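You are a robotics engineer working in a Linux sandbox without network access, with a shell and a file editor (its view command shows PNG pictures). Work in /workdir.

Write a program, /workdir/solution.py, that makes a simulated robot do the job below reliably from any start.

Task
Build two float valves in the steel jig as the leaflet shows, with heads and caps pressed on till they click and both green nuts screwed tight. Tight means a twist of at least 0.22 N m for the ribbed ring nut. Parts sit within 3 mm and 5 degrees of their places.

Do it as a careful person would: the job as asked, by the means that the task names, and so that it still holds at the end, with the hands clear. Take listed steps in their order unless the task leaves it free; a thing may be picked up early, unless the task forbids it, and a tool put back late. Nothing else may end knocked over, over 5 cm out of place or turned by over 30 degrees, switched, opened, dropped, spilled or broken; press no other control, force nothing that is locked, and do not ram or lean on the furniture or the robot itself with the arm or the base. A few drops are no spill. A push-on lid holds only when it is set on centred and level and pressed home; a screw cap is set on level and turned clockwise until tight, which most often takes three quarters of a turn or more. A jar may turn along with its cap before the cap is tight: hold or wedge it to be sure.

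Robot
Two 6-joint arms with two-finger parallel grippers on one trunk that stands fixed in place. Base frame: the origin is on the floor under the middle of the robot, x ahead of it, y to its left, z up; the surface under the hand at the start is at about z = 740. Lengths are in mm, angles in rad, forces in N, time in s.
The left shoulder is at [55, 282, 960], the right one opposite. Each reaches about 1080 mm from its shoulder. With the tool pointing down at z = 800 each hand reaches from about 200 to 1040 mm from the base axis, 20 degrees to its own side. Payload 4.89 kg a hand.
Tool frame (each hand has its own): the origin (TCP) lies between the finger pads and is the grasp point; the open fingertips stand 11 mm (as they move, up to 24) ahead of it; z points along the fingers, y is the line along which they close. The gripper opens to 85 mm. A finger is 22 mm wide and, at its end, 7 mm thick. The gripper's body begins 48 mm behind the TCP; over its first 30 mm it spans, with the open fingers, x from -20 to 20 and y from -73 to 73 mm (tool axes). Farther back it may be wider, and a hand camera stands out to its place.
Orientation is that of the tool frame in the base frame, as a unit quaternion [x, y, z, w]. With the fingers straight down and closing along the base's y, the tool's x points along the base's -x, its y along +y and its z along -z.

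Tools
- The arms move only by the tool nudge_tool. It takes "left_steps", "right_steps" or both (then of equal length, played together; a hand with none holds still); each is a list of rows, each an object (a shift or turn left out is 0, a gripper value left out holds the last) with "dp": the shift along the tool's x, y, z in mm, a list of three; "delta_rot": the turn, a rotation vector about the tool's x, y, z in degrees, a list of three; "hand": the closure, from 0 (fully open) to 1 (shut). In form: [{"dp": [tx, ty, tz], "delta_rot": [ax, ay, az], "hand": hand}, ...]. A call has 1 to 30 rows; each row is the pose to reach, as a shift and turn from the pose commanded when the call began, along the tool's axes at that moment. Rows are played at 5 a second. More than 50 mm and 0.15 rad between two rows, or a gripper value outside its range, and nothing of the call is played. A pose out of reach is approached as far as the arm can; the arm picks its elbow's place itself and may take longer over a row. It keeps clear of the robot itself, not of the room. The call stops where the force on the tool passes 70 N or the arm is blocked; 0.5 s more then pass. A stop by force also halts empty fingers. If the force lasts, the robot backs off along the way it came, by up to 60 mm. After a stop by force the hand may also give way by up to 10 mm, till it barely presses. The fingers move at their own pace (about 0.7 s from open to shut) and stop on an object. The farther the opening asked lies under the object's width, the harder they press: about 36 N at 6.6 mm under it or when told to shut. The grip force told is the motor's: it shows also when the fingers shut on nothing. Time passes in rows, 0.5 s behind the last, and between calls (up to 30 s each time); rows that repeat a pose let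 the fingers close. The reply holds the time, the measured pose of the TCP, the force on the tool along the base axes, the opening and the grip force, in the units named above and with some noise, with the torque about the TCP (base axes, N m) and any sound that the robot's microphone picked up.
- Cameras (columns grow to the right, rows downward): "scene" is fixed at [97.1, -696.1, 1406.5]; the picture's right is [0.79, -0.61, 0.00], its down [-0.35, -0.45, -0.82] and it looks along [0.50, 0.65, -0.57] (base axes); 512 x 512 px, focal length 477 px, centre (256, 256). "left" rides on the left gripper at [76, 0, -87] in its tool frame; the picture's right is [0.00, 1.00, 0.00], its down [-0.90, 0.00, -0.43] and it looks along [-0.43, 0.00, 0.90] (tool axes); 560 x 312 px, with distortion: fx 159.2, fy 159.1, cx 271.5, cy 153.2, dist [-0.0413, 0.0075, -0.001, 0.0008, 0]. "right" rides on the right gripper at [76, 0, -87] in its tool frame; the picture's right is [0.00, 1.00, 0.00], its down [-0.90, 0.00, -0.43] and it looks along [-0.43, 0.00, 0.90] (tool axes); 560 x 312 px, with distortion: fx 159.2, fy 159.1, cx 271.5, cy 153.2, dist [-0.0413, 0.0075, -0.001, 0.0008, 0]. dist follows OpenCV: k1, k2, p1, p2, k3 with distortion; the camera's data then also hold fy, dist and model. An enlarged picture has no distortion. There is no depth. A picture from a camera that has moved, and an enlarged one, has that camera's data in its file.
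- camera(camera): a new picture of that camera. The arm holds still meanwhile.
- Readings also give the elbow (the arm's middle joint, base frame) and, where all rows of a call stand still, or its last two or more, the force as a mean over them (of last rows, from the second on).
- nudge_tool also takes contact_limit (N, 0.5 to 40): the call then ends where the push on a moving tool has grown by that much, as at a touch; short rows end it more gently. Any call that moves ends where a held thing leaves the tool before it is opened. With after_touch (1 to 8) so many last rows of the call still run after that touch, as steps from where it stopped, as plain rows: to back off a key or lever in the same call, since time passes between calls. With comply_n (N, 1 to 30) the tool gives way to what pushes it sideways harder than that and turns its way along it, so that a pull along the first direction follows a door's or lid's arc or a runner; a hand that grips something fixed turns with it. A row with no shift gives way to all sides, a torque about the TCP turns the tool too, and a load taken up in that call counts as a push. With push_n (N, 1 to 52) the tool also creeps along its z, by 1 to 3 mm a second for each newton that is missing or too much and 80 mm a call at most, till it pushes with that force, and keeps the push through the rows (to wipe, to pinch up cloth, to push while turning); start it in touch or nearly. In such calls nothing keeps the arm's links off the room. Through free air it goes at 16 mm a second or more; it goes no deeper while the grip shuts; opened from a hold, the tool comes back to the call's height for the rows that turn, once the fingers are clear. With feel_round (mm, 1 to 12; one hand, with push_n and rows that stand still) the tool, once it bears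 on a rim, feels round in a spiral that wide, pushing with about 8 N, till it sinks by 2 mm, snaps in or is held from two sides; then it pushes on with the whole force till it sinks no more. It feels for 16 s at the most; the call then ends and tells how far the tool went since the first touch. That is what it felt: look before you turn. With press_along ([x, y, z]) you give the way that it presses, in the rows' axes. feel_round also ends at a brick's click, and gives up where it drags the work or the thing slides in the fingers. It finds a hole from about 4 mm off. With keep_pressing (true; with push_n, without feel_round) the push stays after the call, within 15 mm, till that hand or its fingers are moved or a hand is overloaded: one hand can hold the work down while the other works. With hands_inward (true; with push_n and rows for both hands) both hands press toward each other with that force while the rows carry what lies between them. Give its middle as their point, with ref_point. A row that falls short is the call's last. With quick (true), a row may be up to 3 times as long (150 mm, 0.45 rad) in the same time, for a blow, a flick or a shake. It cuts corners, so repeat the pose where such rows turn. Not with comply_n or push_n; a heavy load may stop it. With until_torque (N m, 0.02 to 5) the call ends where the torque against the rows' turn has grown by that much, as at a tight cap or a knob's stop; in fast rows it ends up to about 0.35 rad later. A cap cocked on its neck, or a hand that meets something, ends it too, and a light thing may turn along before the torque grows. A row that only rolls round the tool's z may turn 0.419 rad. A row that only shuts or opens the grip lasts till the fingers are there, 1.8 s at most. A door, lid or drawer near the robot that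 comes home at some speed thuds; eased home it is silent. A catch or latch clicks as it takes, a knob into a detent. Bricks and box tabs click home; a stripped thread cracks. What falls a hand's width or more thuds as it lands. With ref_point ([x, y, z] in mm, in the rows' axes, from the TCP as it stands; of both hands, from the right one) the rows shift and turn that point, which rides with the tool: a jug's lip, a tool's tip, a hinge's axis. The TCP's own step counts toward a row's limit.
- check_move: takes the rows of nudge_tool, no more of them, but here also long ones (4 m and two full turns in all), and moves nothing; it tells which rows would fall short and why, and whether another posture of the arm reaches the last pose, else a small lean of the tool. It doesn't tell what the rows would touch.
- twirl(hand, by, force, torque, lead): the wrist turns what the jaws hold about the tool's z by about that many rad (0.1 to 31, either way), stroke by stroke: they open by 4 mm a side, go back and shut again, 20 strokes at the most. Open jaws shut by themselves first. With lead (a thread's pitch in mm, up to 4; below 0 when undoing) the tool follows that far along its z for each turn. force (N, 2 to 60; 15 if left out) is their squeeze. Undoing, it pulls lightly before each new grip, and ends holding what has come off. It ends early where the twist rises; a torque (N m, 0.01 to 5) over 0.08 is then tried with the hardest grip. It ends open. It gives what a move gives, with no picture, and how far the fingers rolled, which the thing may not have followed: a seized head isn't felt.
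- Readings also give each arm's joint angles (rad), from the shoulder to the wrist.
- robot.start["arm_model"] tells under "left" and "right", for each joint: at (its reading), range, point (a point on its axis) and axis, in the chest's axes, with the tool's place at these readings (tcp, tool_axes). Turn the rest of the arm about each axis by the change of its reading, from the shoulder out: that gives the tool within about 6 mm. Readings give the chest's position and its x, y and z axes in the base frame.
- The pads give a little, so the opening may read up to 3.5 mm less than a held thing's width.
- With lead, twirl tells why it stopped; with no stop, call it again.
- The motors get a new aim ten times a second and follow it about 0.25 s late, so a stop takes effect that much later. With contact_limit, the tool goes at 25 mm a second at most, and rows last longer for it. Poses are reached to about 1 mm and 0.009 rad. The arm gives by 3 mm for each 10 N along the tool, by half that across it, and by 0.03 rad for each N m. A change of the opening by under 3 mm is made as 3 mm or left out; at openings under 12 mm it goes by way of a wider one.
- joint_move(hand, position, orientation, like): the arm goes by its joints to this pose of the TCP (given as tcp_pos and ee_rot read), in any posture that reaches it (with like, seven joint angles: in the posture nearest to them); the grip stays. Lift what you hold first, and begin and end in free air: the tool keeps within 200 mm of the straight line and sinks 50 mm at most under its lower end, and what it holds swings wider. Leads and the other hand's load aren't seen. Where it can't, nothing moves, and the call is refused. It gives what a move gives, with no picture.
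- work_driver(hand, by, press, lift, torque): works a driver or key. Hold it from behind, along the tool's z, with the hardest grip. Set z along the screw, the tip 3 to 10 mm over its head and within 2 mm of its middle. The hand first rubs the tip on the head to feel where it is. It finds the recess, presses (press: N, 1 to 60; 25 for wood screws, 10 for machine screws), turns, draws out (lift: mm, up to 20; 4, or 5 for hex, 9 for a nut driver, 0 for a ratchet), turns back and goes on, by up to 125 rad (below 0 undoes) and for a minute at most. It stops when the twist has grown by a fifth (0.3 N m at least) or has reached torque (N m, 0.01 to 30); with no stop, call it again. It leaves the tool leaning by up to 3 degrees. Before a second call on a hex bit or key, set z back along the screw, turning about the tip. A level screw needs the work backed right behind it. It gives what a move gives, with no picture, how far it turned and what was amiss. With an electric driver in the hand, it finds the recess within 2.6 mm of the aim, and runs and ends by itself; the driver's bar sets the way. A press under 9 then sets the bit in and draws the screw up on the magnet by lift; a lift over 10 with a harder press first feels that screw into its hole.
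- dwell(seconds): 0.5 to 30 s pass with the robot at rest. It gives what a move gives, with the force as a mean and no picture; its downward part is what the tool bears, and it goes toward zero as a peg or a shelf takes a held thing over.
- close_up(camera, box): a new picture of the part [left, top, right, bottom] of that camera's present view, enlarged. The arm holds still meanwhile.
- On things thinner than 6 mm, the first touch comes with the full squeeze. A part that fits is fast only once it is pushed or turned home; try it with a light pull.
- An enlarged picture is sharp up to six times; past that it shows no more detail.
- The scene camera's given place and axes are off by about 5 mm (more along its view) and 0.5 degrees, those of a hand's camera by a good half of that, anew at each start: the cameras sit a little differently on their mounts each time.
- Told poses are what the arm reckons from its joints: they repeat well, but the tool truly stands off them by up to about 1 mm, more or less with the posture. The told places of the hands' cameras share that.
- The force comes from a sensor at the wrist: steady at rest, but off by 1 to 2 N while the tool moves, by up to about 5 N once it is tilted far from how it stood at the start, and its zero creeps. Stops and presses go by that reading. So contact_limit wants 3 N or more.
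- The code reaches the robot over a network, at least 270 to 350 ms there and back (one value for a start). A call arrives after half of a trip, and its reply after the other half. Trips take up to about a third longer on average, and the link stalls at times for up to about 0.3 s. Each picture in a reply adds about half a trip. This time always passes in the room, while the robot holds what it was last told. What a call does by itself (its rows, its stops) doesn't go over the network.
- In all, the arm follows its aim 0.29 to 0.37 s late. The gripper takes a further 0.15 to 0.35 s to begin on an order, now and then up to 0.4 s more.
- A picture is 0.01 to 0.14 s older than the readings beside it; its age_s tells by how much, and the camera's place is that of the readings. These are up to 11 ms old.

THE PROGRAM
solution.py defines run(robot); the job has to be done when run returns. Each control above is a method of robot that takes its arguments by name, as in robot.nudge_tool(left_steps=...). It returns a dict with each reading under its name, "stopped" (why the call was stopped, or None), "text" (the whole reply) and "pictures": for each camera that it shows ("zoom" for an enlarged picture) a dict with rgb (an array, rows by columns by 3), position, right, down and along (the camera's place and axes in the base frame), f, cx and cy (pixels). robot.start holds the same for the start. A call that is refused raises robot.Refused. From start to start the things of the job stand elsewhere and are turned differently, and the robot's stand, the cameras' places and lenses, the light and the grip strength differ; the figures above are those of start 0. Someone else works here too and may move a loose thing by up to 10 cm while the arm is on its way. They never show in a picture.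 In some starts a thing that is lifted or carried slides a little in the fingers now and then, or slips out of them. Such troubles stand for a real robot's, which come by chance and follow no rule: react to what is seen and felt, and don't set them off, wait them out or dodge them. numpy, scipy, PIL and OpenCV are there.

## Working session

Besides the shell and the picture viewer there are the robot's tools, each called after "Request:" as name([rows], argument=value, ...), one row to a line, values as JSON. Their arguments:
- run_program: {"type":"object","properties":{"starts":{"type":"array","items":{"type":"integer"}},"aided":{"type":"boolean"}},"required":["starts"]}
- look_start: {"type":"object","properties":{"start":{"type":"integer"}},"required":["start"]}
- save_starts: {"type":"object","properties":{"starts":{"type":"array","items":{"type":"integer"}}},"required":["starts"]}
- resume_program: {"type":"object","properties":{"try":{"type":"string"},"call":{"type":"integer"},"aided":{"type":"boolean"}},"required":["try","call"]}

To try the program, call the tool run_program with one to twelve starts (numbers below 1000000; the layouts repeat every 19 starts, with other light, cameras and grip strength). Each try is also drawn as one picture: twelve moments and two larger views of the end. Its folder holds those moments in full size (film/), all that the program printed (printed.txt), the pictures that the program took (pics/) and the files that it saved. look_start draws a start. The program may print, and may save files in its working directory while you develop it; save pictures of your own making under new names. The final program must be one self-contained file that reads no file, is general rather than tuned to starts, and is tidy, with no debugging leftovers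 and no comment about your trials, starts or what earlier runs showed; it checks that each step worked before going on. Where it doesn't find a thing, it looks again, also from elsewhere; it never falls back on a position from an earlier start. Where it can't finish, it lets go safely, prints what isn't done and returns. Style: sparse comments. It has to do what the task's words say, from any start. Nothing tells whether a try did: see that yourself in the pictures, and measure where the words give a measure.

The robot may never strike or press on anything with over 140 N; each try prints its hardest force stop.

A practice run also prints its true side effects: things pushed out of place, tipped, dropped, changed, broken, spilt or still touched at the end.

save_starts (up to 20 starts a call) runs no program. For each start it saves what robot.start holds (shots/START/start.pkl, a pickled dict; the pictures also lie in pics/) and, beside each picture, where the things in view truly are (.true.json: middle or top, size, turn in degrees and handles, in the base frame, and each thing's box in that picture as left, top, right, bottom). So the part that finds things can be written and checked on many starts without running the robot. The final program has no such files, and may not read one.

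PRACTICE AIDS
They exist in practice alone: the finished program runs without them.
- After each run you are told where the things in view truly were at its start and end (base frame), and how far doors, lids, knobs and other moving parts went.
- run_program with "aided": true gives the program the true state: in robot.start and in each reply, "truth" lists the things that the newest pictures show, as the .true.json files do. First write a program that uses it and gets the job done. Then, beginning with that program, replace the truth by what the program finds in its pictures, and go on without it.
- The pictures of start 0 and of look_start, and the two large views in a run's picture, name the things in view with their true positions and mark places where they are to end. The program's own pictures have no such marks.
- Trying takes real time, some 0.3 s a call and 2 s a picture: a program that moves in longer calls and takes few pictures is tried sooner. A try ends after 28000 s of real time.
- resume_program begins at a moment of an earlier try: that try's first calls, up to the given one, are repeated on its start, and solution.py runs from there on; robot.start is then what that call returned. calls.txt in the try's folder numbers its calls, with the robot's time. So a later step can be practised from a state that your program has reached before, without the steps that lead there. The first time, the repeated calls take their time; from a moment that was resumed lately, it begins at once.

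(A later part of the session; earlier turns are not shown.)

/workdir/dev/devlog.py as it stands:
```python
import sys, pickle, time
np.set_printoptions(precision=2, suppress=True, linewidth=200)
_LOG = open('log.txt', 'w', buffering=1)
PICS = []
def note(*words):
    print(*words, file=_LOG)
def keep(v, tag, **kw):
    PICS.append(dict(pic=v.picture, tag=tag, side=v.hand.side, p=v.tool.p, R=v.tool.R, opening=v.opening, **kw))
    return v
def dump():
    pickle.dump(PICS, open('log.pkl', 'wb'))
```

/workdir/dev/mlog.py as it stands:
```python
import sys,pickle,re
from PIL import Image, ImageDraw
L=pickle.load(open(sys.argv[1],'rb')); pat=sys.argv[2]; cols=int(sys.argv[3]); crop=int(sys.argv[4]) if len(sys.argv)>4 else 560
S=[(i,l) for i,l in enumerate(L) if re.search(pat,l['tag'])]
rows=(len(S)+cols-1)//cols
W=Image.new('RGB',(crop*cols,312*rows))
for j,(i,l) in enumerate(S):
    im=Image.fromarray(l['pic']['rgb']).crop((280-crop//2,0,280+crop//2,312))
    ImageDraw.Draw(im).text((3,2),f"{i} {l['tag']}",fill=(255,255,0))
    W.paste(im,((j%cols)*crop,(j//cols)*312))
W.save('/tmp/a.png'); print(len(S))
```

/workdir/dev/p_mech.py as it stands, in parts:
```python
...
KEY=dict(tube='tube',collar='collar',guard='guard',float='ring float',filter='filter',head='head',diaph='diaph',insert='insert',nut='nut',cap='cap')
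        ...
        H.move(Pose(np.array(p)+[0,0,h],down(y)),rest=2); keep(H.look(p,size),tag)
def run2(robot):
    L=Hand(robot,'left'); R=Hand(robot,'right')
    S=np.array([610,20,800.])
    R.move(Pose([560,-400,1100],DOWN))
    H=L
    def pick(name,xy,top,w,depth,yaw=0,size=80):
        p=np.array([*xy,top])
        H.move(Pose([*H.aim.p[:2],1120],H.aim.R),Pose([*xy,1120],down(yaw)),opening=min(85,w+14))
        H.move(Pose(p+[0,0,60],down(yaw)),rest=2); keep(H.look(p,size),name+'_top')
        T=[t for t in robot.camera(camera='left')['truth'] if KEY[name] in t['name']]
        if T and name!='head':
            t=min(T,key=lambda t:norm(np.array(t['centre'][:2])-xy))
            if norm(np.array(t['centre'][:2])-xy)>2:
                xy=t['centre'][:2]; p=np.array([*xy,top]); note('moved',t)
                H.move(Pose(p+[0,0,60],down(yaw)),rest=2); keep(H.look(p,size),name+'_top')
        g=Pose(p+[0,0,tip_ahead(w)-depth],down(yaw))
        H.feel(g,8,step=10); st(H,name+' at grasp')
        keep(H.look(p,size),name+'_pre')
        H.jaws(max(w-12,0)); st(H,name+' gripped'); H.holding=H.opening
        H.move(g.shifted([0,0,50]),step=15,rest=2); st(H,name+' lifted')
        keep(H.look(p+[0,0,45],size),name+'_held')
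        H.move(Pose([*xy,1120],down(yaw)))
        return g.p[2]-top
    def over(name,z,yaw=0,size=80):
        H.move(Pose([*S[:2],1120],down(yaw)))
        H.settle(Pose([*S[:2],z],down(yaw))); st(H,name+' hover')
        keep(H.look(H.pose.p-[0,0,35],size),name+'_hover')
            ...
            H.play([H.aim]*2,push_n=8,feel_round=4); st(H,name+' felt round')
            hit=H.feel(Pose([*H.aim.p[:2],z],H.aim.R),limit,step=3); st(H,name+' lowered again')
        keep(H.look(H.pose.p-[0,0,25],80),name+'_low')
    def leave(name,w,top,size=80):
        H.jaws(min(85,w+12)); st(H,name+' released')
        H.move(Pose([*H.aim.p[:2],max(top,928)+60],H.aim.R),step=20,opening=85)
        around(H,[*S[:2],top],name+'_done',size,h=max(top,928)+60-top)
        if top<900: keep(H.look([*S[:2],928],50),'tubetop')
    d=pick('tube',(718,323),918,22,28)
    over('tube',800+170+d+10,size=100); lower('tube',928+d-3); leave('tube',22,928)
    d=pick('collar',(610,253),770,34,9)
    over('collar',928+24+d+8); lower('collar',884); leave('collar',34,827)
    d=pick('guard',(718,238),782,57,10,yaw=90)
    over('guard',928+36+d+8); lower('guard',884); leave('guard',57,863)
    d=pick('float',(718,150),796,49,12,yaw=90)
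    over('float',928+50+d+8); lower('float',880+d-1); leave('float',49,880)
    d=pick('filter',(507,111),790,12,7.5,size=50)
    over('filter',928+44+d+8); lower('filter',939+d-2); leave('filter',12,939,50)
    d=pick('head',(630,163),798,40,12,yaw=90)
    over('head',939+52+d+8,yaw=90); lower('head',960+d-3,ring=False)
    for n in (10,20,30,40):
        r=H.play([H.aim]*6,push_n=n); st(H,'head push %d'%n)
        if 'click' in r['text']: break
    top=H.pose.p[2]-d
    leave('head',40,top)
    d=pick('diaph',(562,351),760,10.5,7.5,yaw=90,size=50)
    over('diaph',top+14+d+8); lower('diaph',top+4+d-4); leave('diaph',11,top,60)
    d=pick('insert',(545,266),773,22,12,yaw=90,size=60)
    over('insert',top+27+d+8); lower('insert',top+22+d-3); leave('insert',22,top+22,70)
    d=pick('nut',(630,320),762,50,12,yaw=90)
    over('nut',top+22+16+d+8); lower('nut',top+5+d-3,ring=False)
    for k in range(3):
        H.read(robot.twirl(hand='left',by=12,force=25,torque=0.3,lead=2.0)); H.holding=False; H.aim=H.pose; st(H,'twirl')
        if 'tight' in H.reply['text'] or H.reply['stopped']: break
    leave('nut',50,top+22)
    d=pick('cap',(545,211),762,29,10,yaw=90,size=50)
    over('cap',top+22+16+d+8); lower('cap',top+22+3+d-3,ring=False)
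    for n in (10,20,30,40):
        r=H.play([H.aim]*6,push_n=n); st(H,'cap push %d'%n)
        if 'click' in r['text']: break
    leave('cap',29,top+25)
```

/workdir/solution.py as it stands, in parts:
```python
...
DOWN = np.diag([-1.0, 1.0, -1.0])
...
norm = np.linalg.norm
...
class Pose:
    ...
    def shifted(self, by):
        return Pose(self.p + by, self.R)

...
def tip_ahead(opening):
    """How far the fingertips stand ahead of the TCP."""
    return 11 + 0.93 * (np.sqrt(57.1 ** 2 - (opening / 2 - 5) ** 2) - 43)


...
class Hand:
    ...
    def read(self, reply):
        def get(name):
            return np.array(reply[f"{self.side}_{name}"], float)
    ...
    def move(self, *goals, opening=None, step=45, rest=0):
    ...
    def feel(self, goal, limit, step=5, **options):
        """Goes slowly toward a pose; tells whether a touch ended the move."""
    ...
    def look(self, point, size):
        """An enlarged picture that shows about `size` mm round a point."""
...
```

View /tmp/a.png

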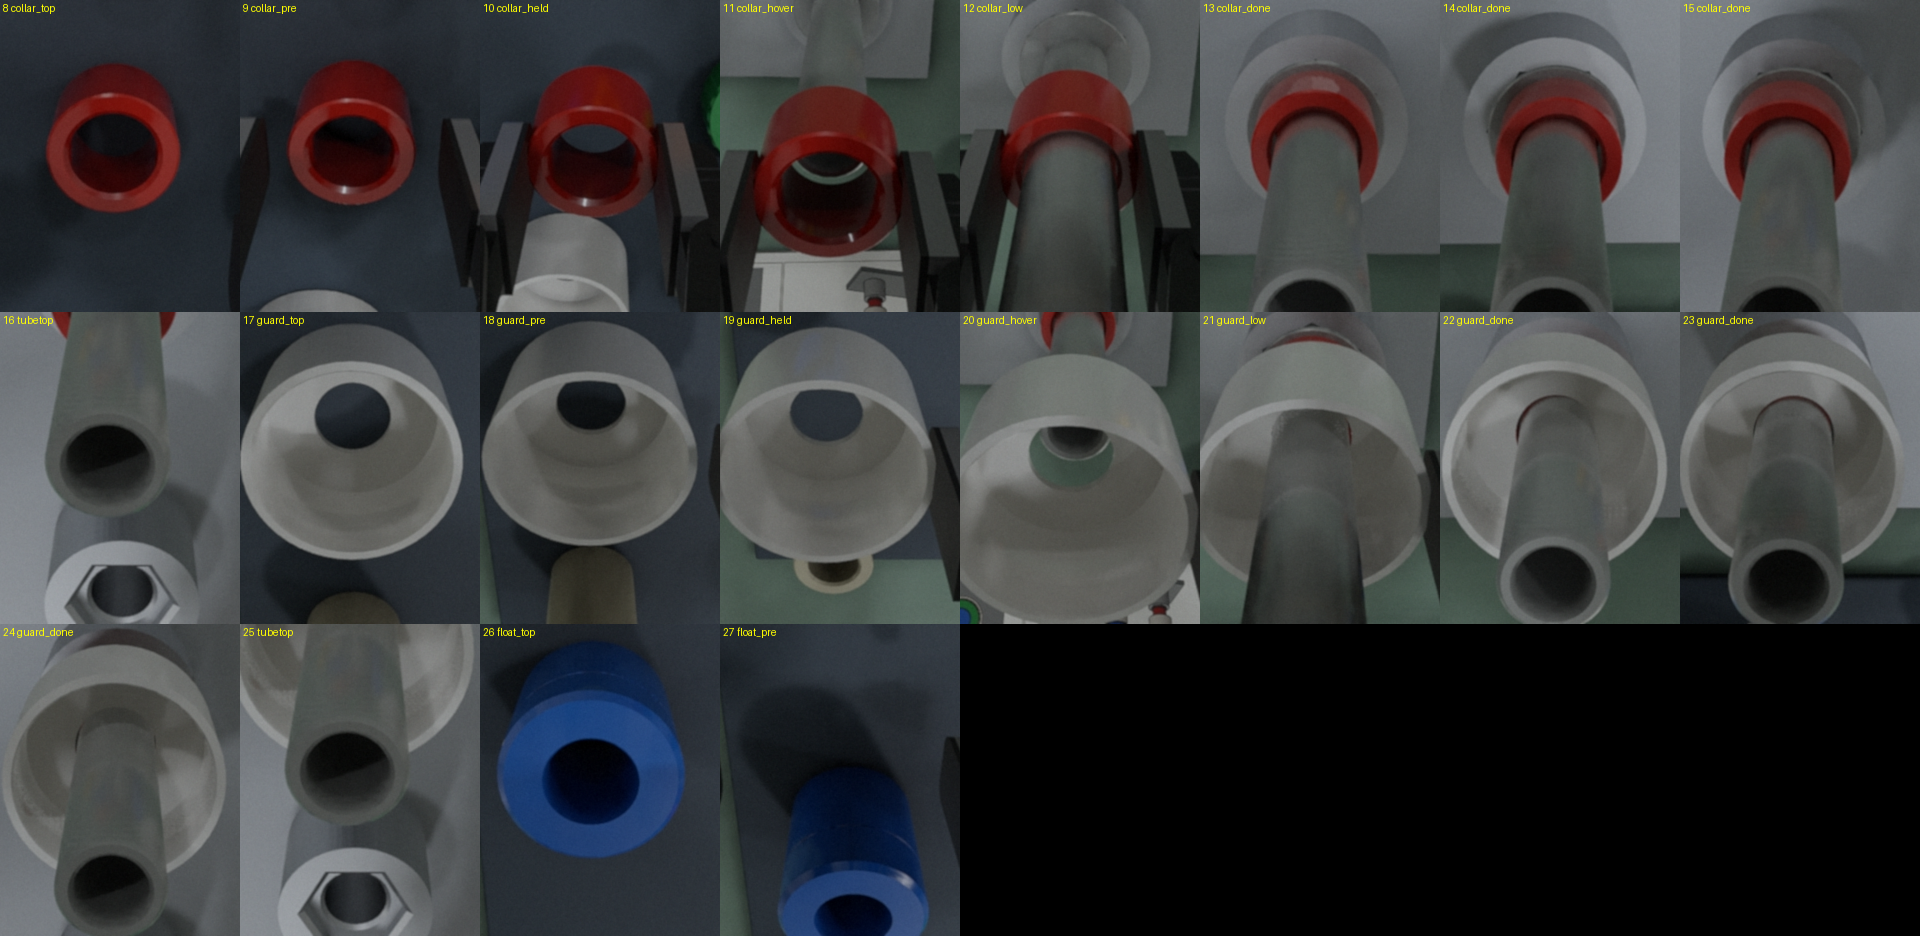

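```bash
cd /workdir
python - <<'E'
s=open('dev/p_mech.py').read()
s=s.replace("""        keep(H.look(p,size),name+'_pre')
""","""        keep(H.look(p,size),name+'_pre')
        T=[t for t in robot.camera(camera='left')['truth'] if KEY[name] in t['name']]
        if T:
            t=min(T,key=lambda t:norm(np.array(t['centre'][:2])-xy))
            c=np.array(t['centre'][:2])+([0,7] if name=='head' else 0)
            if norm(c-xy)>4 and norm(c-xy)<130:
                note('moved',t); H.move(g.shifted([0,0,80]))
                return pick(name,c,top,w,depth,yaw,size)
""")
a=s.index("    d=pick('tube'"); b=s.index("    d=pick('float'")
s=s[:a]+s[b:]
s=s.replace("    R.move(Pose([560,-400,1100],DOWN))\n","")
s=s.replace("def run2(robot):\n","""def run2(robot):
    note(list(robot.start.keys()))
    s0=pickle.load(open('/workdir/shots/0/start.pkl','rb'))
    for k in ('arm_model','pictures','chest position','chest axes'):
        if not robot.start.get(k): robot.start[k]=s0[k]
""")
s=s.replace("1120","1080").replace("880+d-1","883+d-1").replace("leave('float',49,880)","leave('float',49,883)")
open('dev/p_mech.py','w').write(s)
E
cat src/*.py dev/devlog.py dev/p_mech.py > solution.py
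```

```text
(no output)
```

Request:
resume_program(try="runs/015_start0", call=86, aided=true)

```text
start 0: the program ran to its end; ended at 327 s after 92 calls; force stops 0; side effects: none; picture: runs/016_start0/film.png
truly, at the start (base frame, mm): riser tube middle [718.0, 323.0, 833.0], turned -90.0 degrees; height collar middle [610.0, 253.0, 758.0], turned -67.0 degrees; float guard middle [718.0, 238.0, 764.0], turned -90.0 degrees; ring float middle [718.0, 150.0, 771.0], turned -90.0 degrees; inlet filter middle [507.0, 111.0, 768.0], turned 148.0 degrees; rubber diaphragm middle [562.0, 351.0, 753.0], turned -36.0 degrees; pilot insert middle [545.0, 266.0, 759.0], turned -90.0 degrees; riser tube middle [747.0, -244.0, 831.0], turned -41.0 degrees; height collar middle [648.0, -301.0, 758.0], turned -90.0 degrees; float guard middle [718.0, -312.0, 764.0], turned -90.0 degrees; ring float middle [750.0, -385.0, 771.0], turned 115.0 degrees; inlet filter middle [503.0, -280.0, 768.0], turned 92.0 degrees; rubber diaphragm middle [497.0, -219.0, 753.0], turned -171.0 degrees; pilot insert middle [545.0, -284.0, 759.0], turned -90.0 degrees; spout head middle [630.0, 156.0, 772.0], turned -90.0 degrees; ribbed ring nut middle [630.0, 320.0, 754.0], turned -90.0 degrees
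truly, at the end (base frame, mm): riser tube middle [610.0, 20.0, 842.0], turned -90.0 degrees; height collar middle [609.0, 20.0, 818.0], turned -57.0 degrees; float guard middle [610.0, 19.0, 848.0], turned -179.0 degrees; ring float middle [611.0, 20.0, 859.0], turned -174.0 degrees; rubber diaphragm middle [562.0, 351.0, 753.0], turned -36.0 degrees; pilot insert middle [545.0, 266.0, 759.0], turned -90.0 degrees; riser tube middle [747.0, -244.0, 831.0], turned -41.0 degrees; height collar middle [648.0, -301.0, 758.0], turned -90.0 degrees; float guard middle [718.0, -312.0, 764.0], turned -90.0 degrees; ring float middle [750.0, -385.0, 771.0], turned 115.0 degrees; inlet filter middle [503.0, -280.0, 768.0], turned 92.0 degrees; rubber diaphragm middle [497.0, -219.0, 753.0], turned -171.0 degrees; pilot insert middle [545.0, -284.0, 759.0], turned -90.0 degrees; spout head middle [610.0, 14.0, 935.0], turned -90.0 degrees; ribbed ring nut middle [630.0, 320.0, 754.0], turned -90.0 degrees; dust cap middle [545.0, 204.0, 754.0], turned -90.0 degrees
ERR the left arm was stopped: None
```

```bash
cd /workdir; cat runs/016_start0/log.txt | cut -c1-300; python dev/mlog.py runs/016_start0/log.pkl '.' 8 240
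```

```text
['stopped', 'text', 'clock', 'left_tcp_pos', 'left_ee_rot', 'left_wrist_force', 'left_mean force', 'left_wrist_torque', 'left_opening', 'left_gripper_force', 'left_joint angles', 'left_elbow', 'right_tcp_pos', 'right_ee_rot', 'right_wrist_force', 'right_mean force', 'right_wrist_torque', 'right_open
float at grasp t 183.4 p [717.8 150.1 804.6] F [0.4 0.7 0.4] T [-0.13  0.07  0.  ] open 62.7 0.0 stopped  []
moved {'name': 'ring float', 'centre': [711.0, 206.0, 771.0], 'size': [49.0, 49.0, 50.0], 'yaw': -84.0, 'tilt': 0, 'foot_top_z': [746.0, 796.0]}
float at grasp t 194.7 p [710.3 206.3 804.8] F [0.  0.2 0.2] T [-0.03  0.01  0.  ] open 62.7 0.0 stopped  []
float gripped t 197.6 p [710.2 206.3 804.7] F [0.3 0.2 0.4] T [-0.04  0.05 -0.01] open 48.5 35.7 stopped  []
float lifted t 199.8 p [710.3 205.9 854.3] F [ 0.3  0.6 -0.5] T [-0.1   0.07 -0.02] open 48.5 35.7 stopped  []
float hover t 212.6 p [609.8  19.9 994.9] F [ 0.2  0.4 -0.1] T [-0.09  0.04 -0.01] open 48.5 36.4 stopped  []
float lowered to 890.9 t 222.1 p [610.5  19.8 892.7] F [-0.1  0.9  4.6] T [-0.05  0.16  0.  ] open 48.5 36.3 stopped  []
float released t 224.8 p [610.6  19.8 892.7] F [0.4 0.3 0.5] T [-0.06  0.07  0.01] open 61.2 0.1 stopped  []
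filter at grasp t 247.2 p [506.6 110.1 806.6] F [0.7 0.3 0.7] T [-0.07  0.1  -0.01] open 26.0 0.1 stopped  []
filter gripped t 249.9 p [506.7 110.  806.2] F [0.4 0.3 0.9] T [-0.09  0.06 -0.01] open 12.4 35.4 stopped  []
filter lifted t 252.1 p [506.4 110.  856.5] F [ 0.1  0.2 -0.5] T [-0.06  0.01 -0.01] open 12.4 35.7 stopped  []
filter hover t 261.4 p [609.9  19.6 996.5] F [1.  0.1 1. ] T [-0.05  0.16  0.02] open 12.4 35.7 stopped  []
filter lowered to 953.6 t 265.9 p [609.5  19.8 955.2] F [0.3 0.5 3.2] T [-0.09  0.06  0.  ] open 12.4 35.7 stopped  []
filter released t 268.2 p [609.5  19.7 954.2] F [0.1 0.5 0.1] T [-0.1   0.06  0.01] open 24.0 0.1 stopped  []
head at grasp t 293.4 p [629.7 162.2 809.1] F [0.  0.2 0.2] T [-0.05  0.01 -0.01] open 54.4 0.0 stopped  []
head gripped t 296.2 p [629.8 162.2 809.3] F [-0.1  0.4  0.9] T [-0.08  0.01 -0.01] open 40.0 35.9 stopped  []
head lifted t 298.4 p [629.7 162.5 859. ] F [ 0.2  0.2 -0.9] T [-0.04  0.05 -0.02] open 40.0 35.8 stopped  []
head hover t 309.3 p [ 610.    19.1 1009.3] F [0.6 0.3 0. ] T [-0.08  0.08 -0.01] open 40.0 36.2 stopped  []
head lowered to 967.2 t 313.3 p [610.8  19.8 980.3] F [ 0.   0.4 -0.7] T [-0.08  0.02 -0.02] open 40.0 35.8 stopped stopped in row 13 (left hand): the force on the tool changed by as much as  []
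head push 10 t 315.9 p [610.6  19.9 977.3] F [-0.9  0.6 10.5] T [0.02 0.11 0.01] open 40.0 36.1 stopped  []
head push 20 t 318.1 p [610.7  19.5 975.9] F [-1.6  1.2 18.3] T [-0.03  0.09  0.01] open 40.0 35.3 stopped  []
head push 30 t 320.4 p [611.   19.6 972.1] F [-2.4  2.  30.4] T [-0.09  0.25  0.  ] open 40.0 35.6 stopped  ['heard: snap']
head push 40 t 322.6 p [611.6  19.  971.7] F [-2.8  1.6 39.5] T [-0.13  0.23 -0.01] open 40.0 35.3 stopped  []
head released t 325.3 p [612.5  18.4 972.2] F [-0.1  0.1  0.3] T [-0.05  0.    0.  ] open 52.0 0.0 stopped  []
clock: 326.9
left_tcp_pos: [610.3, 19.3, 1002.1]
left_ee_rot: [-0.706, 0.708, -0.003, -0.002]
left_wrist_force: [0.2, 0.4, -0.1]
left_wrist_torque: [-0.09, 0.06, -0.03]
left_opening: 84.8
left_gripper_force: 0.1
left_joint angles: [0.429, 0.456, 0.0, 1.368, 1.827, 1.566, 1.997]
left_elbow: [227.1, 335.9, 1342.0]
right_tcp_pos: [559.9, -399.8, 1100.1]
right_ee_rot: [0.0, 1.0, -0.001, 0.001]
right_wrist_force: [0.3, 0.9, 0.8]
right_wrist_torque: [-0.11, 0.04, -0.01]
right_opening: 85.2
right_gripper_force: 0.1
right_joint angles: [-0.23, -0.019, 0.0, 1.7, 1.682, 1.571, -0.23]
right_elbow: [54.0, -411.1, 1384.9]
left joints allow a turn about the tool's z of: [5.061, -1.047]
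chest position: [-0.1, -0.1, 959.9]
chest axes: [[1.0, 0.0, 0.0], [0.0, 1.0, 0.0], [0.0, 0.0, 1.0]] [ 611.6    19.   1021.45]
Traceback (most recent call last):
  File "solution.py", line 298, in run
    try: run2(robot)
         ~~~~^^^^^^^
  File "solution.py", line 371, in run2
    leave('head',40,top)
    ~~~~~^^^^^^^^^^^^^^^
  File "solution.py", line 358, in leave
    H.move(Pose([*H.aim.p[:2],max(top,928)+60],H.aim.R),step=20,opening=85)
    ~~~~~~^^^^^^^^^^^^^^^^^^^^^^^^^^^^^^^^^^^^^^^^^^^^^^^^^^^^^^^^^^^^^^^^^
  File "solution.py", line 239, in move
    raise Trouble(f"the {self.side} arm was stopped: {stopped}")
<run_path>.Trouble: the left arm was stopped: None

24
```

View /tmp/a.png

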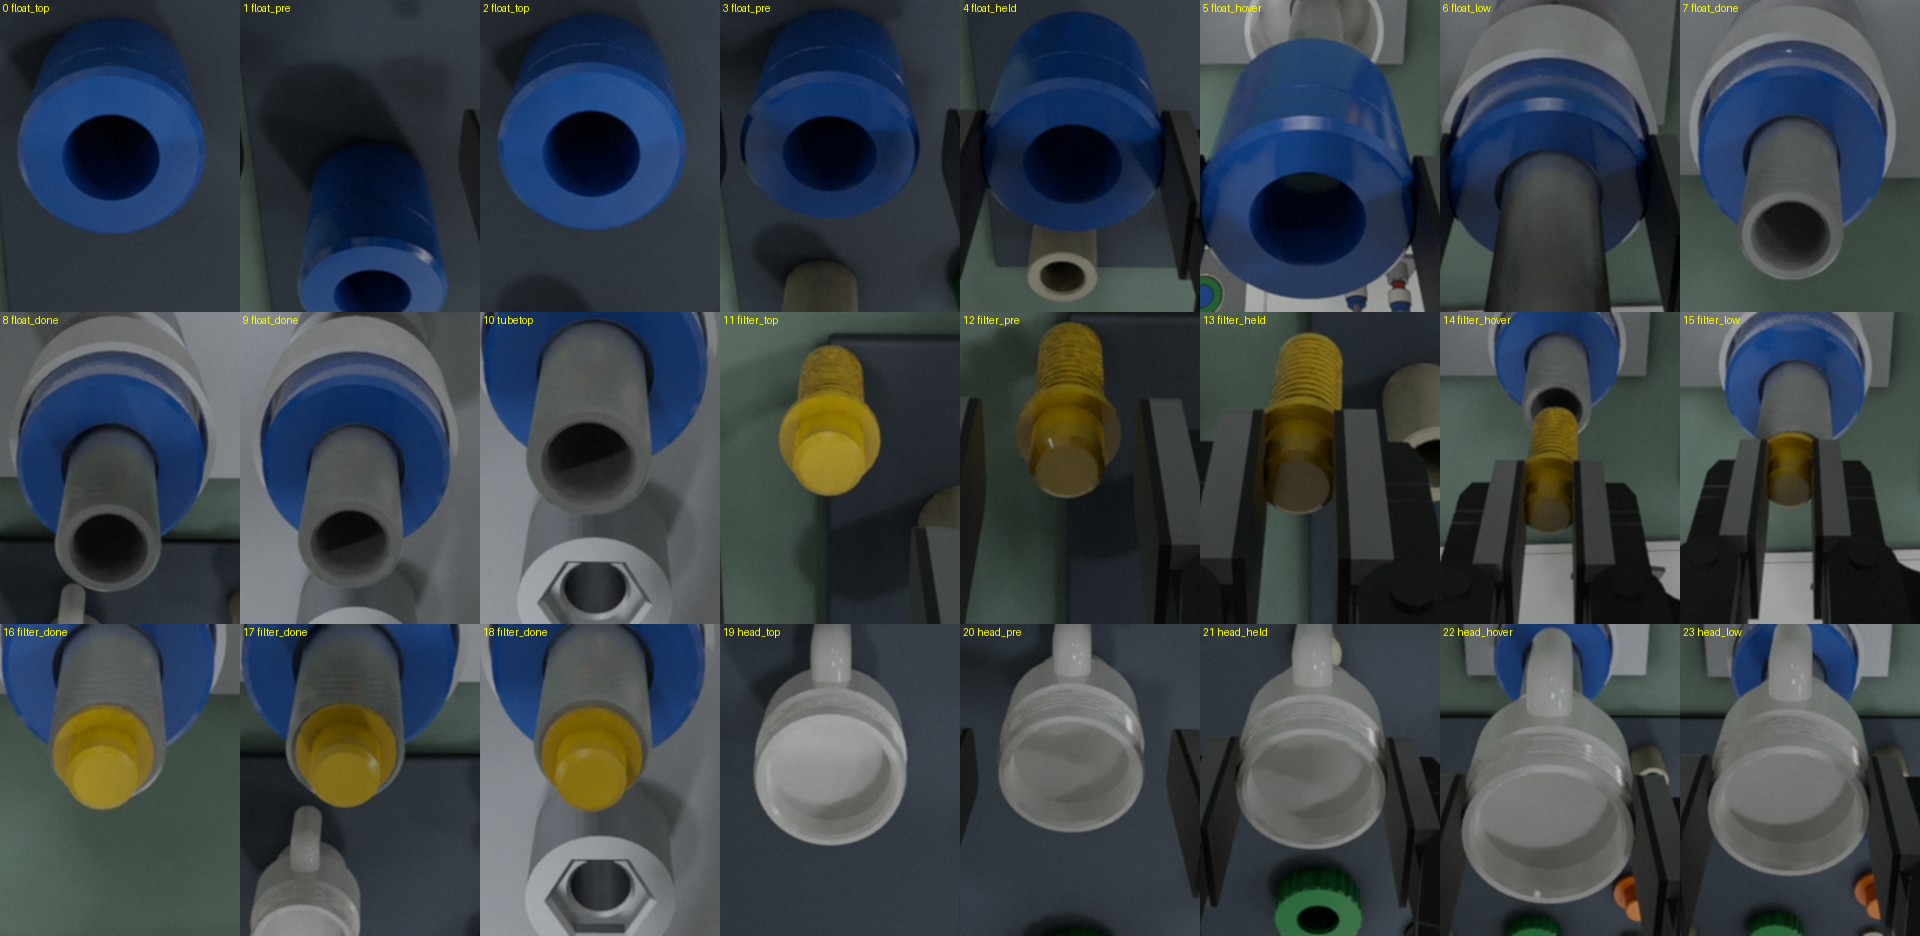

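```bash
cd /workdir; tail -12 runs/016_start0/calls.txt; cat > dev/p_t.py <<'E'
def run(robot):
    s0=pickle.load(open('/workdir/shots/0/start.pkl','rb'))
    for k in ('arm_model','pictures','chest position','chest axes'):
        if not robot.start.get(k): robot.start[k]=s0[k]
    H=Hand(robot,'left')
    def st(tag):
        r=H.reply
        print(tag,r['clock'],H.pose.p,H.force,H.opening,[l for l in r['text'].split('\n') if not l.startswith(('left_','right_','chest','clock','left joints'))])
    st('begin')
    H.read(robot.dwell(seconds=1)); st('dwell')
    H.read(robot.nudge_tool(left_steps=[{'dp':[0,0,0]}]*2)); st('zero rows')
    H.read(robot.nudge_tool(left_steps=[{'dp':[0,0,0],'hand':0.39}]*2)); st('open')
    H.read(robot.dwell(seconds=2)); st('dwell')
    H.read(robot.nudge_tool(left_steps=[{'dp':[0,0,-10]}]*3)); st('up10')
    H.read(robot.nudge_tool(left_steps=[{'dp':[0,0,-10]}]*3)); st('up10')
    H.read(robot.nudge_tool(left_steps=[{'dp':[0,0,-10]}]*3)); st('up10')
    H.read(robot.dwell(seconds=2)); st('dwell')
E
cat src/*.py dev/devlog.py dev/p_t.py > solution.py
```

```text
167 306.1 s nudge_tool
168 307.7 s nudge_tool
169 309.3 s nudge_tool
170 309.6 s close_up
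171 313.3 s nudge_tool
172 313.6 s close_up
173 315.9 s nudge_tool
174 318.1 s nudge_tool
175 320.4 s nudge_tool
176 322.6 s nudge_tool
177 325.3 s nudge_tool
178 326.9 s nudge_tool
```

Request:
resume_program(try="runs/016_start0", call=176)

```text
start 0: the program ran to its end; ended at 339 s after 8 calls; force stops 0; side effects: none; picture: runs/017_start0/film.png
truly, at the start (base frame, mm): riser tube middle [718.0, 323.0, 833.0], turned -90.0 degrees; height collar middle [610.0, 253.0, 758.0], turned -67.0 degrees; float guard middle [718.0, 238.0, 764.0], turned -90.0 degrees; ring float middle [718.0, 150.0, 771.0], turned -90.0 degrees; inlet filter middle [507.0, 111.0, 768.0], turned 148.0 degrees; rubber diaphragm middle [562.0, 351.0, 753.0], turned -36.0 degrees; pilot insert middle [545.0, 266.0, 759.0], turned -90.0 degrees; riser tube middle [747.0, -244.0, 831.0], turned -41.0 degrees; height collar middle [648.0, -301.0, 758.0], turned -90.0 degrees; float guard middle [718.0, -312.0, 764.0], turned -90.0 degrees; ring float middle [750.0, -385.0, 771.0], turned 115.0 degrees; inlet filter middle [503.0, -280.0, 768.0], turned 92.0 degrees; rubber diaphragm middle [497.0, -219.0, 753.0], turned -171.0 degrees; pilot insert middle [545.0, -284.0, 759.0], turned -90.0 degrees; spout head middle [630.0, 156.0, 772.0], turned -90.0 degrees; ribbed ring nut middle [630.0, 320.0, 754.0], turned -90.0 degrees
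truly, at the end (base frame, mm): riser tube middle [609.0, 20.0, 842.0], turned -90.0 degrees; height collar middle [609.0, 20.0, 818.0], turned -57.0 degrees; float guard middle [609.0, 19.0, 848.0], turned -179.0 degrees; ring float middle [610.0, 20.0, 859.0], turned -173.0 degrees; inlet filter middle [609.0, 20.0, 917.0], turned 149.0 degrees; rubber diaphragm middle [562.0, 351.0, 753.0], turned -36.0 degrees; pilot insert middle [545.0, 266.0, 759.0], turned -90.0 degrees; riser tube middle [747.0, -244.0, 831.0], turned -41.0 degrees; height collar middle [648.0, -301.0, 758.0], turned -90.0 degrees; float guard middle [718.0, -312.0, 764.0], turned -90.0 degrees; ring float middle [750.0, -385.0, 771.0], turned 115.0 degrees; inlet filter middle [503.0, -280.0, 768.0], turned 92.0 degrees; rubber diaphragm middle [497.0, -219.0, 753.0], turned -171.0 degrees; pilot insert middle [545.0, -284.0, 759.0], turned -90.0 degrees; spout head middle [609.0, 14.0, 935.0], turned -90.0 degrees; ribbed ring nut middle [630.0, 320.0, 754.0], turned -90.0 degrees
begin 322.6 [611.8  18.9 971.7] [-2.4  1.9 39.4] 40.0 []
dwell 324.4 [611.9  18.9 971.7] [-2.4  2.  39.6] 40.0 []
zero rows 325.8 [611.8  18.9 971.7] [-2.5  2.1 39.5] 40.0 []
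open 328.5 [612.7  18.8 972.1] [0.2 0.2 0.4] 52.0 []
dwell 331.3 [612.6  18.8 972.1] [0.6 0.3 0.5] 52.0 []
up10 332.9 [609.9  19.3 962.1] [0.1 0.4 0.5] 52.0 []
up10 334.5 [609.7  19.4 971.9] [ 0.2  0.4 -0.3] 52.0 []
up10 336.1 [610.1  19.7 982.5] [ 0.2  0.4 -0.3] 52.0 []
dwell 338.9 [610.1  19.8 982.4] [ 0.5  0.3 -0.3] 52.0 []
```

```bash
cd /workdir
python - <<'E'
s=open('dev/p_mech.py').read()
a=s.index("    d=pick('float'"); b=s.index("    d=pick('diaph'")
s=s[:a]+"""    def press(name):
        for n in (25,38):
            H.feel(H.aim.shifted([0,0,-28]),n,step=1); st(H,name+' press %d'%n)
            if H.reply.get('heard'): note(H.reply['heard']); break
    d=tip_ahead(40)-12
    press('head')
    top=961
    leave('head',40,top)
"""+s[b:]
a=s.index("    for n in (10,20,30,40):"); b=s.index("    leave('cap'")
s=s[:a]+"    press('cap')\n"+s[b:]
s=s.replace("(545,211)","(545,204)")
open('dev/p_mech.py','w').write(s)
E
cat src/*.py dev/devlog.py dev/p_mech.py > solution.py
```

```text
(no output)
```

Request:
resume_program(try="runs/016_start0", call=171, aided=true)

```text
start 0: the program ran to its end; ended at 716 s after 131 calls; force stops 0; side effects: none; picture: runs/018_start0/film.png
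truly, at the start (base frame, mm): riser tube middle [718.0, 323.0, 833.0], turned -90.0 degrees; height collar middle [610.0, 253.0, 758.0], turned -67.0 degrees; float guard middle [718.0, 238.0, 764.0], turned -90.0 degrees; ring float middle [718.0, 150.0, 771.0], turned -90.0 degrees; inlet filter middle [507.0, 111.0, 768.0], turned 148.0 degrees; rubber diaphragm middle [562.0, 351.0, 753.0], turned -36.0 degrees; pilot insert middle [545.0, 266.0, 759.0], turned -90.0 degrees; riser tube middle [747.0, -244.0, 831.0], turned -41.0 degrees; height collar middle [648.0, -301.0, 758.0], turned -90.0 degrees; float guard middle [718.0, -312.0, 764.0], turned -90.0 degrees; ring float middle [750.0, -385.0, 771.0], turned 115.0 degrees; inlet filter middle [503.0, -280.0, 768.0], turned 92.0 degrees; rubber diaphragm middle [497.0, -219.0, 753.0], turned -171.0 degrees; pilot insert middle [545.0, -284.0, 759.0], turned -90.0 degrees; spout head middle [630.0, 156.0, 772.0], turned -90.0 degrees; ribbed ring nut middle [630.0, 320.0, 754.0], turned -90.0 degrees
truly, at the end (base frame, mm): riser tube middle [610.0, 20.0, 842.0], turned -94.0 degrees; height collar middle [611.0, 21.0, 818.0], turned -61.0 degrees; float guard middle [611.0, 20.0, 848.0], turned 177.0 degrees; ring float middle [611.0, 20.0, 859.0], turned -178.0 degrees; riser tube middle [747.0, -244.0, 831.0], turned -41.0 degrees; height collar middle [648.0, -301.0, 758.0], turned -90.0 degrees; float guard middle [718.0, -312.0, 764.0], turned -90.0 degrees; ring float middle [750.0, -385.0, 771.0], turned 115.0 degrees; inlet filter middle [503.0, -280.0, 768.0], turned 92.0 degrees; rubber diaphragm middle [497.0, -219.0, 753.0], turned -171.0 degrees; pilot insert middle [545.0, -284.0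, 759.0], turned -90.0 degrees; spout head middle [617.0, 22.0, 935.0], turned 19.0 degrees; ribbed ring nut middle [610.0, 20.0, 960.0], turned -82.0 degrees; dust cap middle [611.0, 20.0, 979.0], turned -180.0 degrees; spout head middle [630.0, -394.0, 772.0], turned -90.0 degrees; ribbed ring nut middle [670.0, -235.0, 754.0], turned -62.0 degrees
```

```bash
cd /workdir; cat runs/018_start0/log.txt | cut -c1-400; python dev/mlog.py runs/018_start0/log.pkl '.' 8 240
```

```text
['stopped', 'text', 'clock', 'left_tcp_pos', 'left_ee_rot', 'left_wrist_force', 'left_wrist_torque', 'left_opening', 'left_gripper_force', 'left_joint angles', 'left_elbow', 'right_tcp_pos', 'right_ee_rot', 'right_wrist_force', 'right_wrist_torque', 'right_opening', 'right_gripper_force', 'right_joint angles', 'right_elbow', "left joints allow a turn about the tool's z of", 'chest position', 'ches
head press 25 t 318.8 p [611.   19.6 972.1] F [0.3 0.6 1. ] T [-0.16 -0.03  0.  ] open 40.0 35.7 stopped stopped in row 24 (left hand): the force on the tool changed by as much as  ['heard: snap']
snap
head released t 320.6 p [610.2  20.1 971.5] F [0.1 0.5 0.7] T [-0.08  0.02 -0.01] open 52.0 0.0 stopped  []
diaph at grasp t 347.5 p [560.4 352.4 778.5] F [0.5 0.4 0.2] T [-0.08  0.08  0.  ] open 24.0 0.0 stopped  []
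diaph gripped t 350.3 p [560.2 352.4 778.6] F [0.3 0.2 1.3] T [-0.06  0.05 -0.01] open 10.9 35.7 stopped  []
diaph lifted t 352.5 p [562.5 350.6 826.3] F [ 0.1  0.5 -0.8] T [-0.11  0.03 -0.03] open 10.9 35.9 stopped  []
diaph hover t 363.6 p [ 610.    20.2 1000. ] F [0.1 0.3 0.4] T [-0.05  0.04  0.  ] open 10.9 35.7 stopped  []
diaph lowered to 977.6 t 366.8 p [610.4  20.  984.1] F [-0.1  0.8  1.8] T [-0.14  0.    0.  ] open 10.9 35.7 stopped stopped in row 8 (left hand): the force on the tool changed by as much as w []
diaph felt round t 384.4 p [610.4  20.4 983.6] F [-0.5  0.7  8.5] T [-0.02  0.12  0.  ] open 10.9 36.4 stopped  ['the left tool went since the first touch: [0.4, 0.3, -0.2]']
diaph lowered again t 385.9 p [610.8  20.  983.8] F [0.  0.3 2.1] T [-0.06  0.06 -0.02] open 10.9 36.1 stopped stopped in row 2 (left hand): the force on the tool changed by as much as w []
diaph released t 388.2 p [610.2  20.5 984.6] F [-0.6  0.1  3.1] T [ 0.01 -0.05 -0.03] open 23.6 0.0 stopped  []
insert at grasp t 413.4 p [542.8 266.4 785.7] F [ 0.3  0.5 -0.1] T [-0.09  0.04  0.01] open 36.4 0.1 stopped  []
insert gripped t 416.3 p [542.9 266.4 785.9] F [0.5 0.4 1.3] T [-0.08 -0.02  0.  ] open 21.9 35.8 stopped  []
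insert lifted t 418.6 p [543.  266.5 835.4] F [ 0.6  0.1 -0.5] T [-0.03  0.08 -0.02] open 21.9 35.9 stopped  []
insert hover t 431.2 p [ 610.2   19.7 1007.8] F [0.1 0.6 0.4] T [-0.12  0.03 -0.03] open 21.6 35.3 stopped  []
insert lowered to 991.8 t 434.3 p [610.3  20.3 995.7] F [0.1 0.1 1.7] T [-0.02  0.04  0.01] open 21.6 36.0 stopped stopped in row 6 (left hand): the force on the tool changed by as much as w []
insert released t 436.5 p [610.3  20.4 995.7] F [0.1 0.3 0.9] T [-0.08  0.05  0.01] open 34.3 0.0 stopped  []
nut at grasp t 461.9 p [629.4 319.5 769.8] F [-0.4 -0.1  0.5] T [ 0.   -0.05  0.  ] open 64.4 0.1 stopped  []
nut gripped t 464.8 p [629.5 319.5 769.8] F [-0.5 -0.4  0.5] T [ 0.03 -0.06  0.  ] open 50.0 35.6 stopped  []
nut lifted t 467.0 p [629.2 319.3 820.2] F [ 0.3  0.5 -0.4] T [-0.1   0.06 -0.02] open 50.0 35.6 stopped  []
nut hover t 479.7 p [ 609.9   19.5 1015.6] F [0.9 0.  0.2] T [ 0.    0.15 -0.02] open 49.6 35.4 stopped  []
nut lowered to 971.7 t 484.1 p [609.3  20.3 980.5] F [0.2 0.3 1.4] T [-0.08  0.06 -0.01] open 49.6 35.6 stopped stopped in row 15 (left hand): the force on the tool changed by as much as  []
twirl t 531.5 p [610.1  20.5 977.1] F [0.3 0.3 0.7] T [-0.09  0.04 -0.02] open 73.6 0.1 stopped  ['fingers rolled: 12.008', 'strokes: 5']
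twirl t 588.9 p [610.3  20.1 976. ] F [-0.1  0.9  0.3] T [-0.16  0.01 -0.03] open 74.0 0.1 stopped  ['fingers rolled: 12.008', 'strokes: 5']
twirl t 648.2 p [609.2  21.3 978.1] F [0.6 0.5 0.5] T [-0.09  0.09 -0.02] open 74.0 0.0 stopped  ['fingers rolled: 12.008', 'strokes: 5']
nut released t 650.0 p [609.2  21.3 978.1] F [0.6 0.7 0.4] T [-0.12  0.1  -0.02] open 62.1 0.1 stopped  []
cap at grasp t 676.8 p [544.1 203.8 774.9] F [0.5 0.4 0.9] T [-0.07  0.07 -0.01] open 42.8 0.1 stopped  []
cap gripped t 679.7 p [544.1 203.8 775. ] F [0.5 0.4 0.9] T [-0.07  0.08 -0.01] open 28.7 36.1 stopped  []
cap lifted t 681.9 p [544.7 203.9 825.2] F [0.5 0.5 0.2] T [-0.06  0.07 -0.03] open 28.7 36.0 stopped  []
cap hover t 694.6 p [ 610.2   20.2 1020.4] F [ 0.1 -0.2  0.6] T [ 0.01  0.02 -0.01] open 28.7 35.3 stopped  []
cap lowered to 996.4 t 698.1 p [ 609.7   19.5 1001.1] F [0.1 0.2 1.8] T [-0.01  0.02 -0.03] open 28.7 35.9 stopped stopped in row 9 (left hand): the force on the tool changed by as much as w []
cap press 25 t 702.5 p [ 610.5   19.7 1000. ] F [0.1 0.5 1.9] T [-0.07 -0.04  0.  ] open 28.7 35.2 stopped stopped in row 16 (left hand): the force on the tool changed by as much as  ['heard: snap']
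snap
cap released t 704.3 p [609.9  20.4 999.9] F [0.1 0.  1.1] T [-0.02  0.01  0.  ] open 40.8 0.0 stopped  []
35
```

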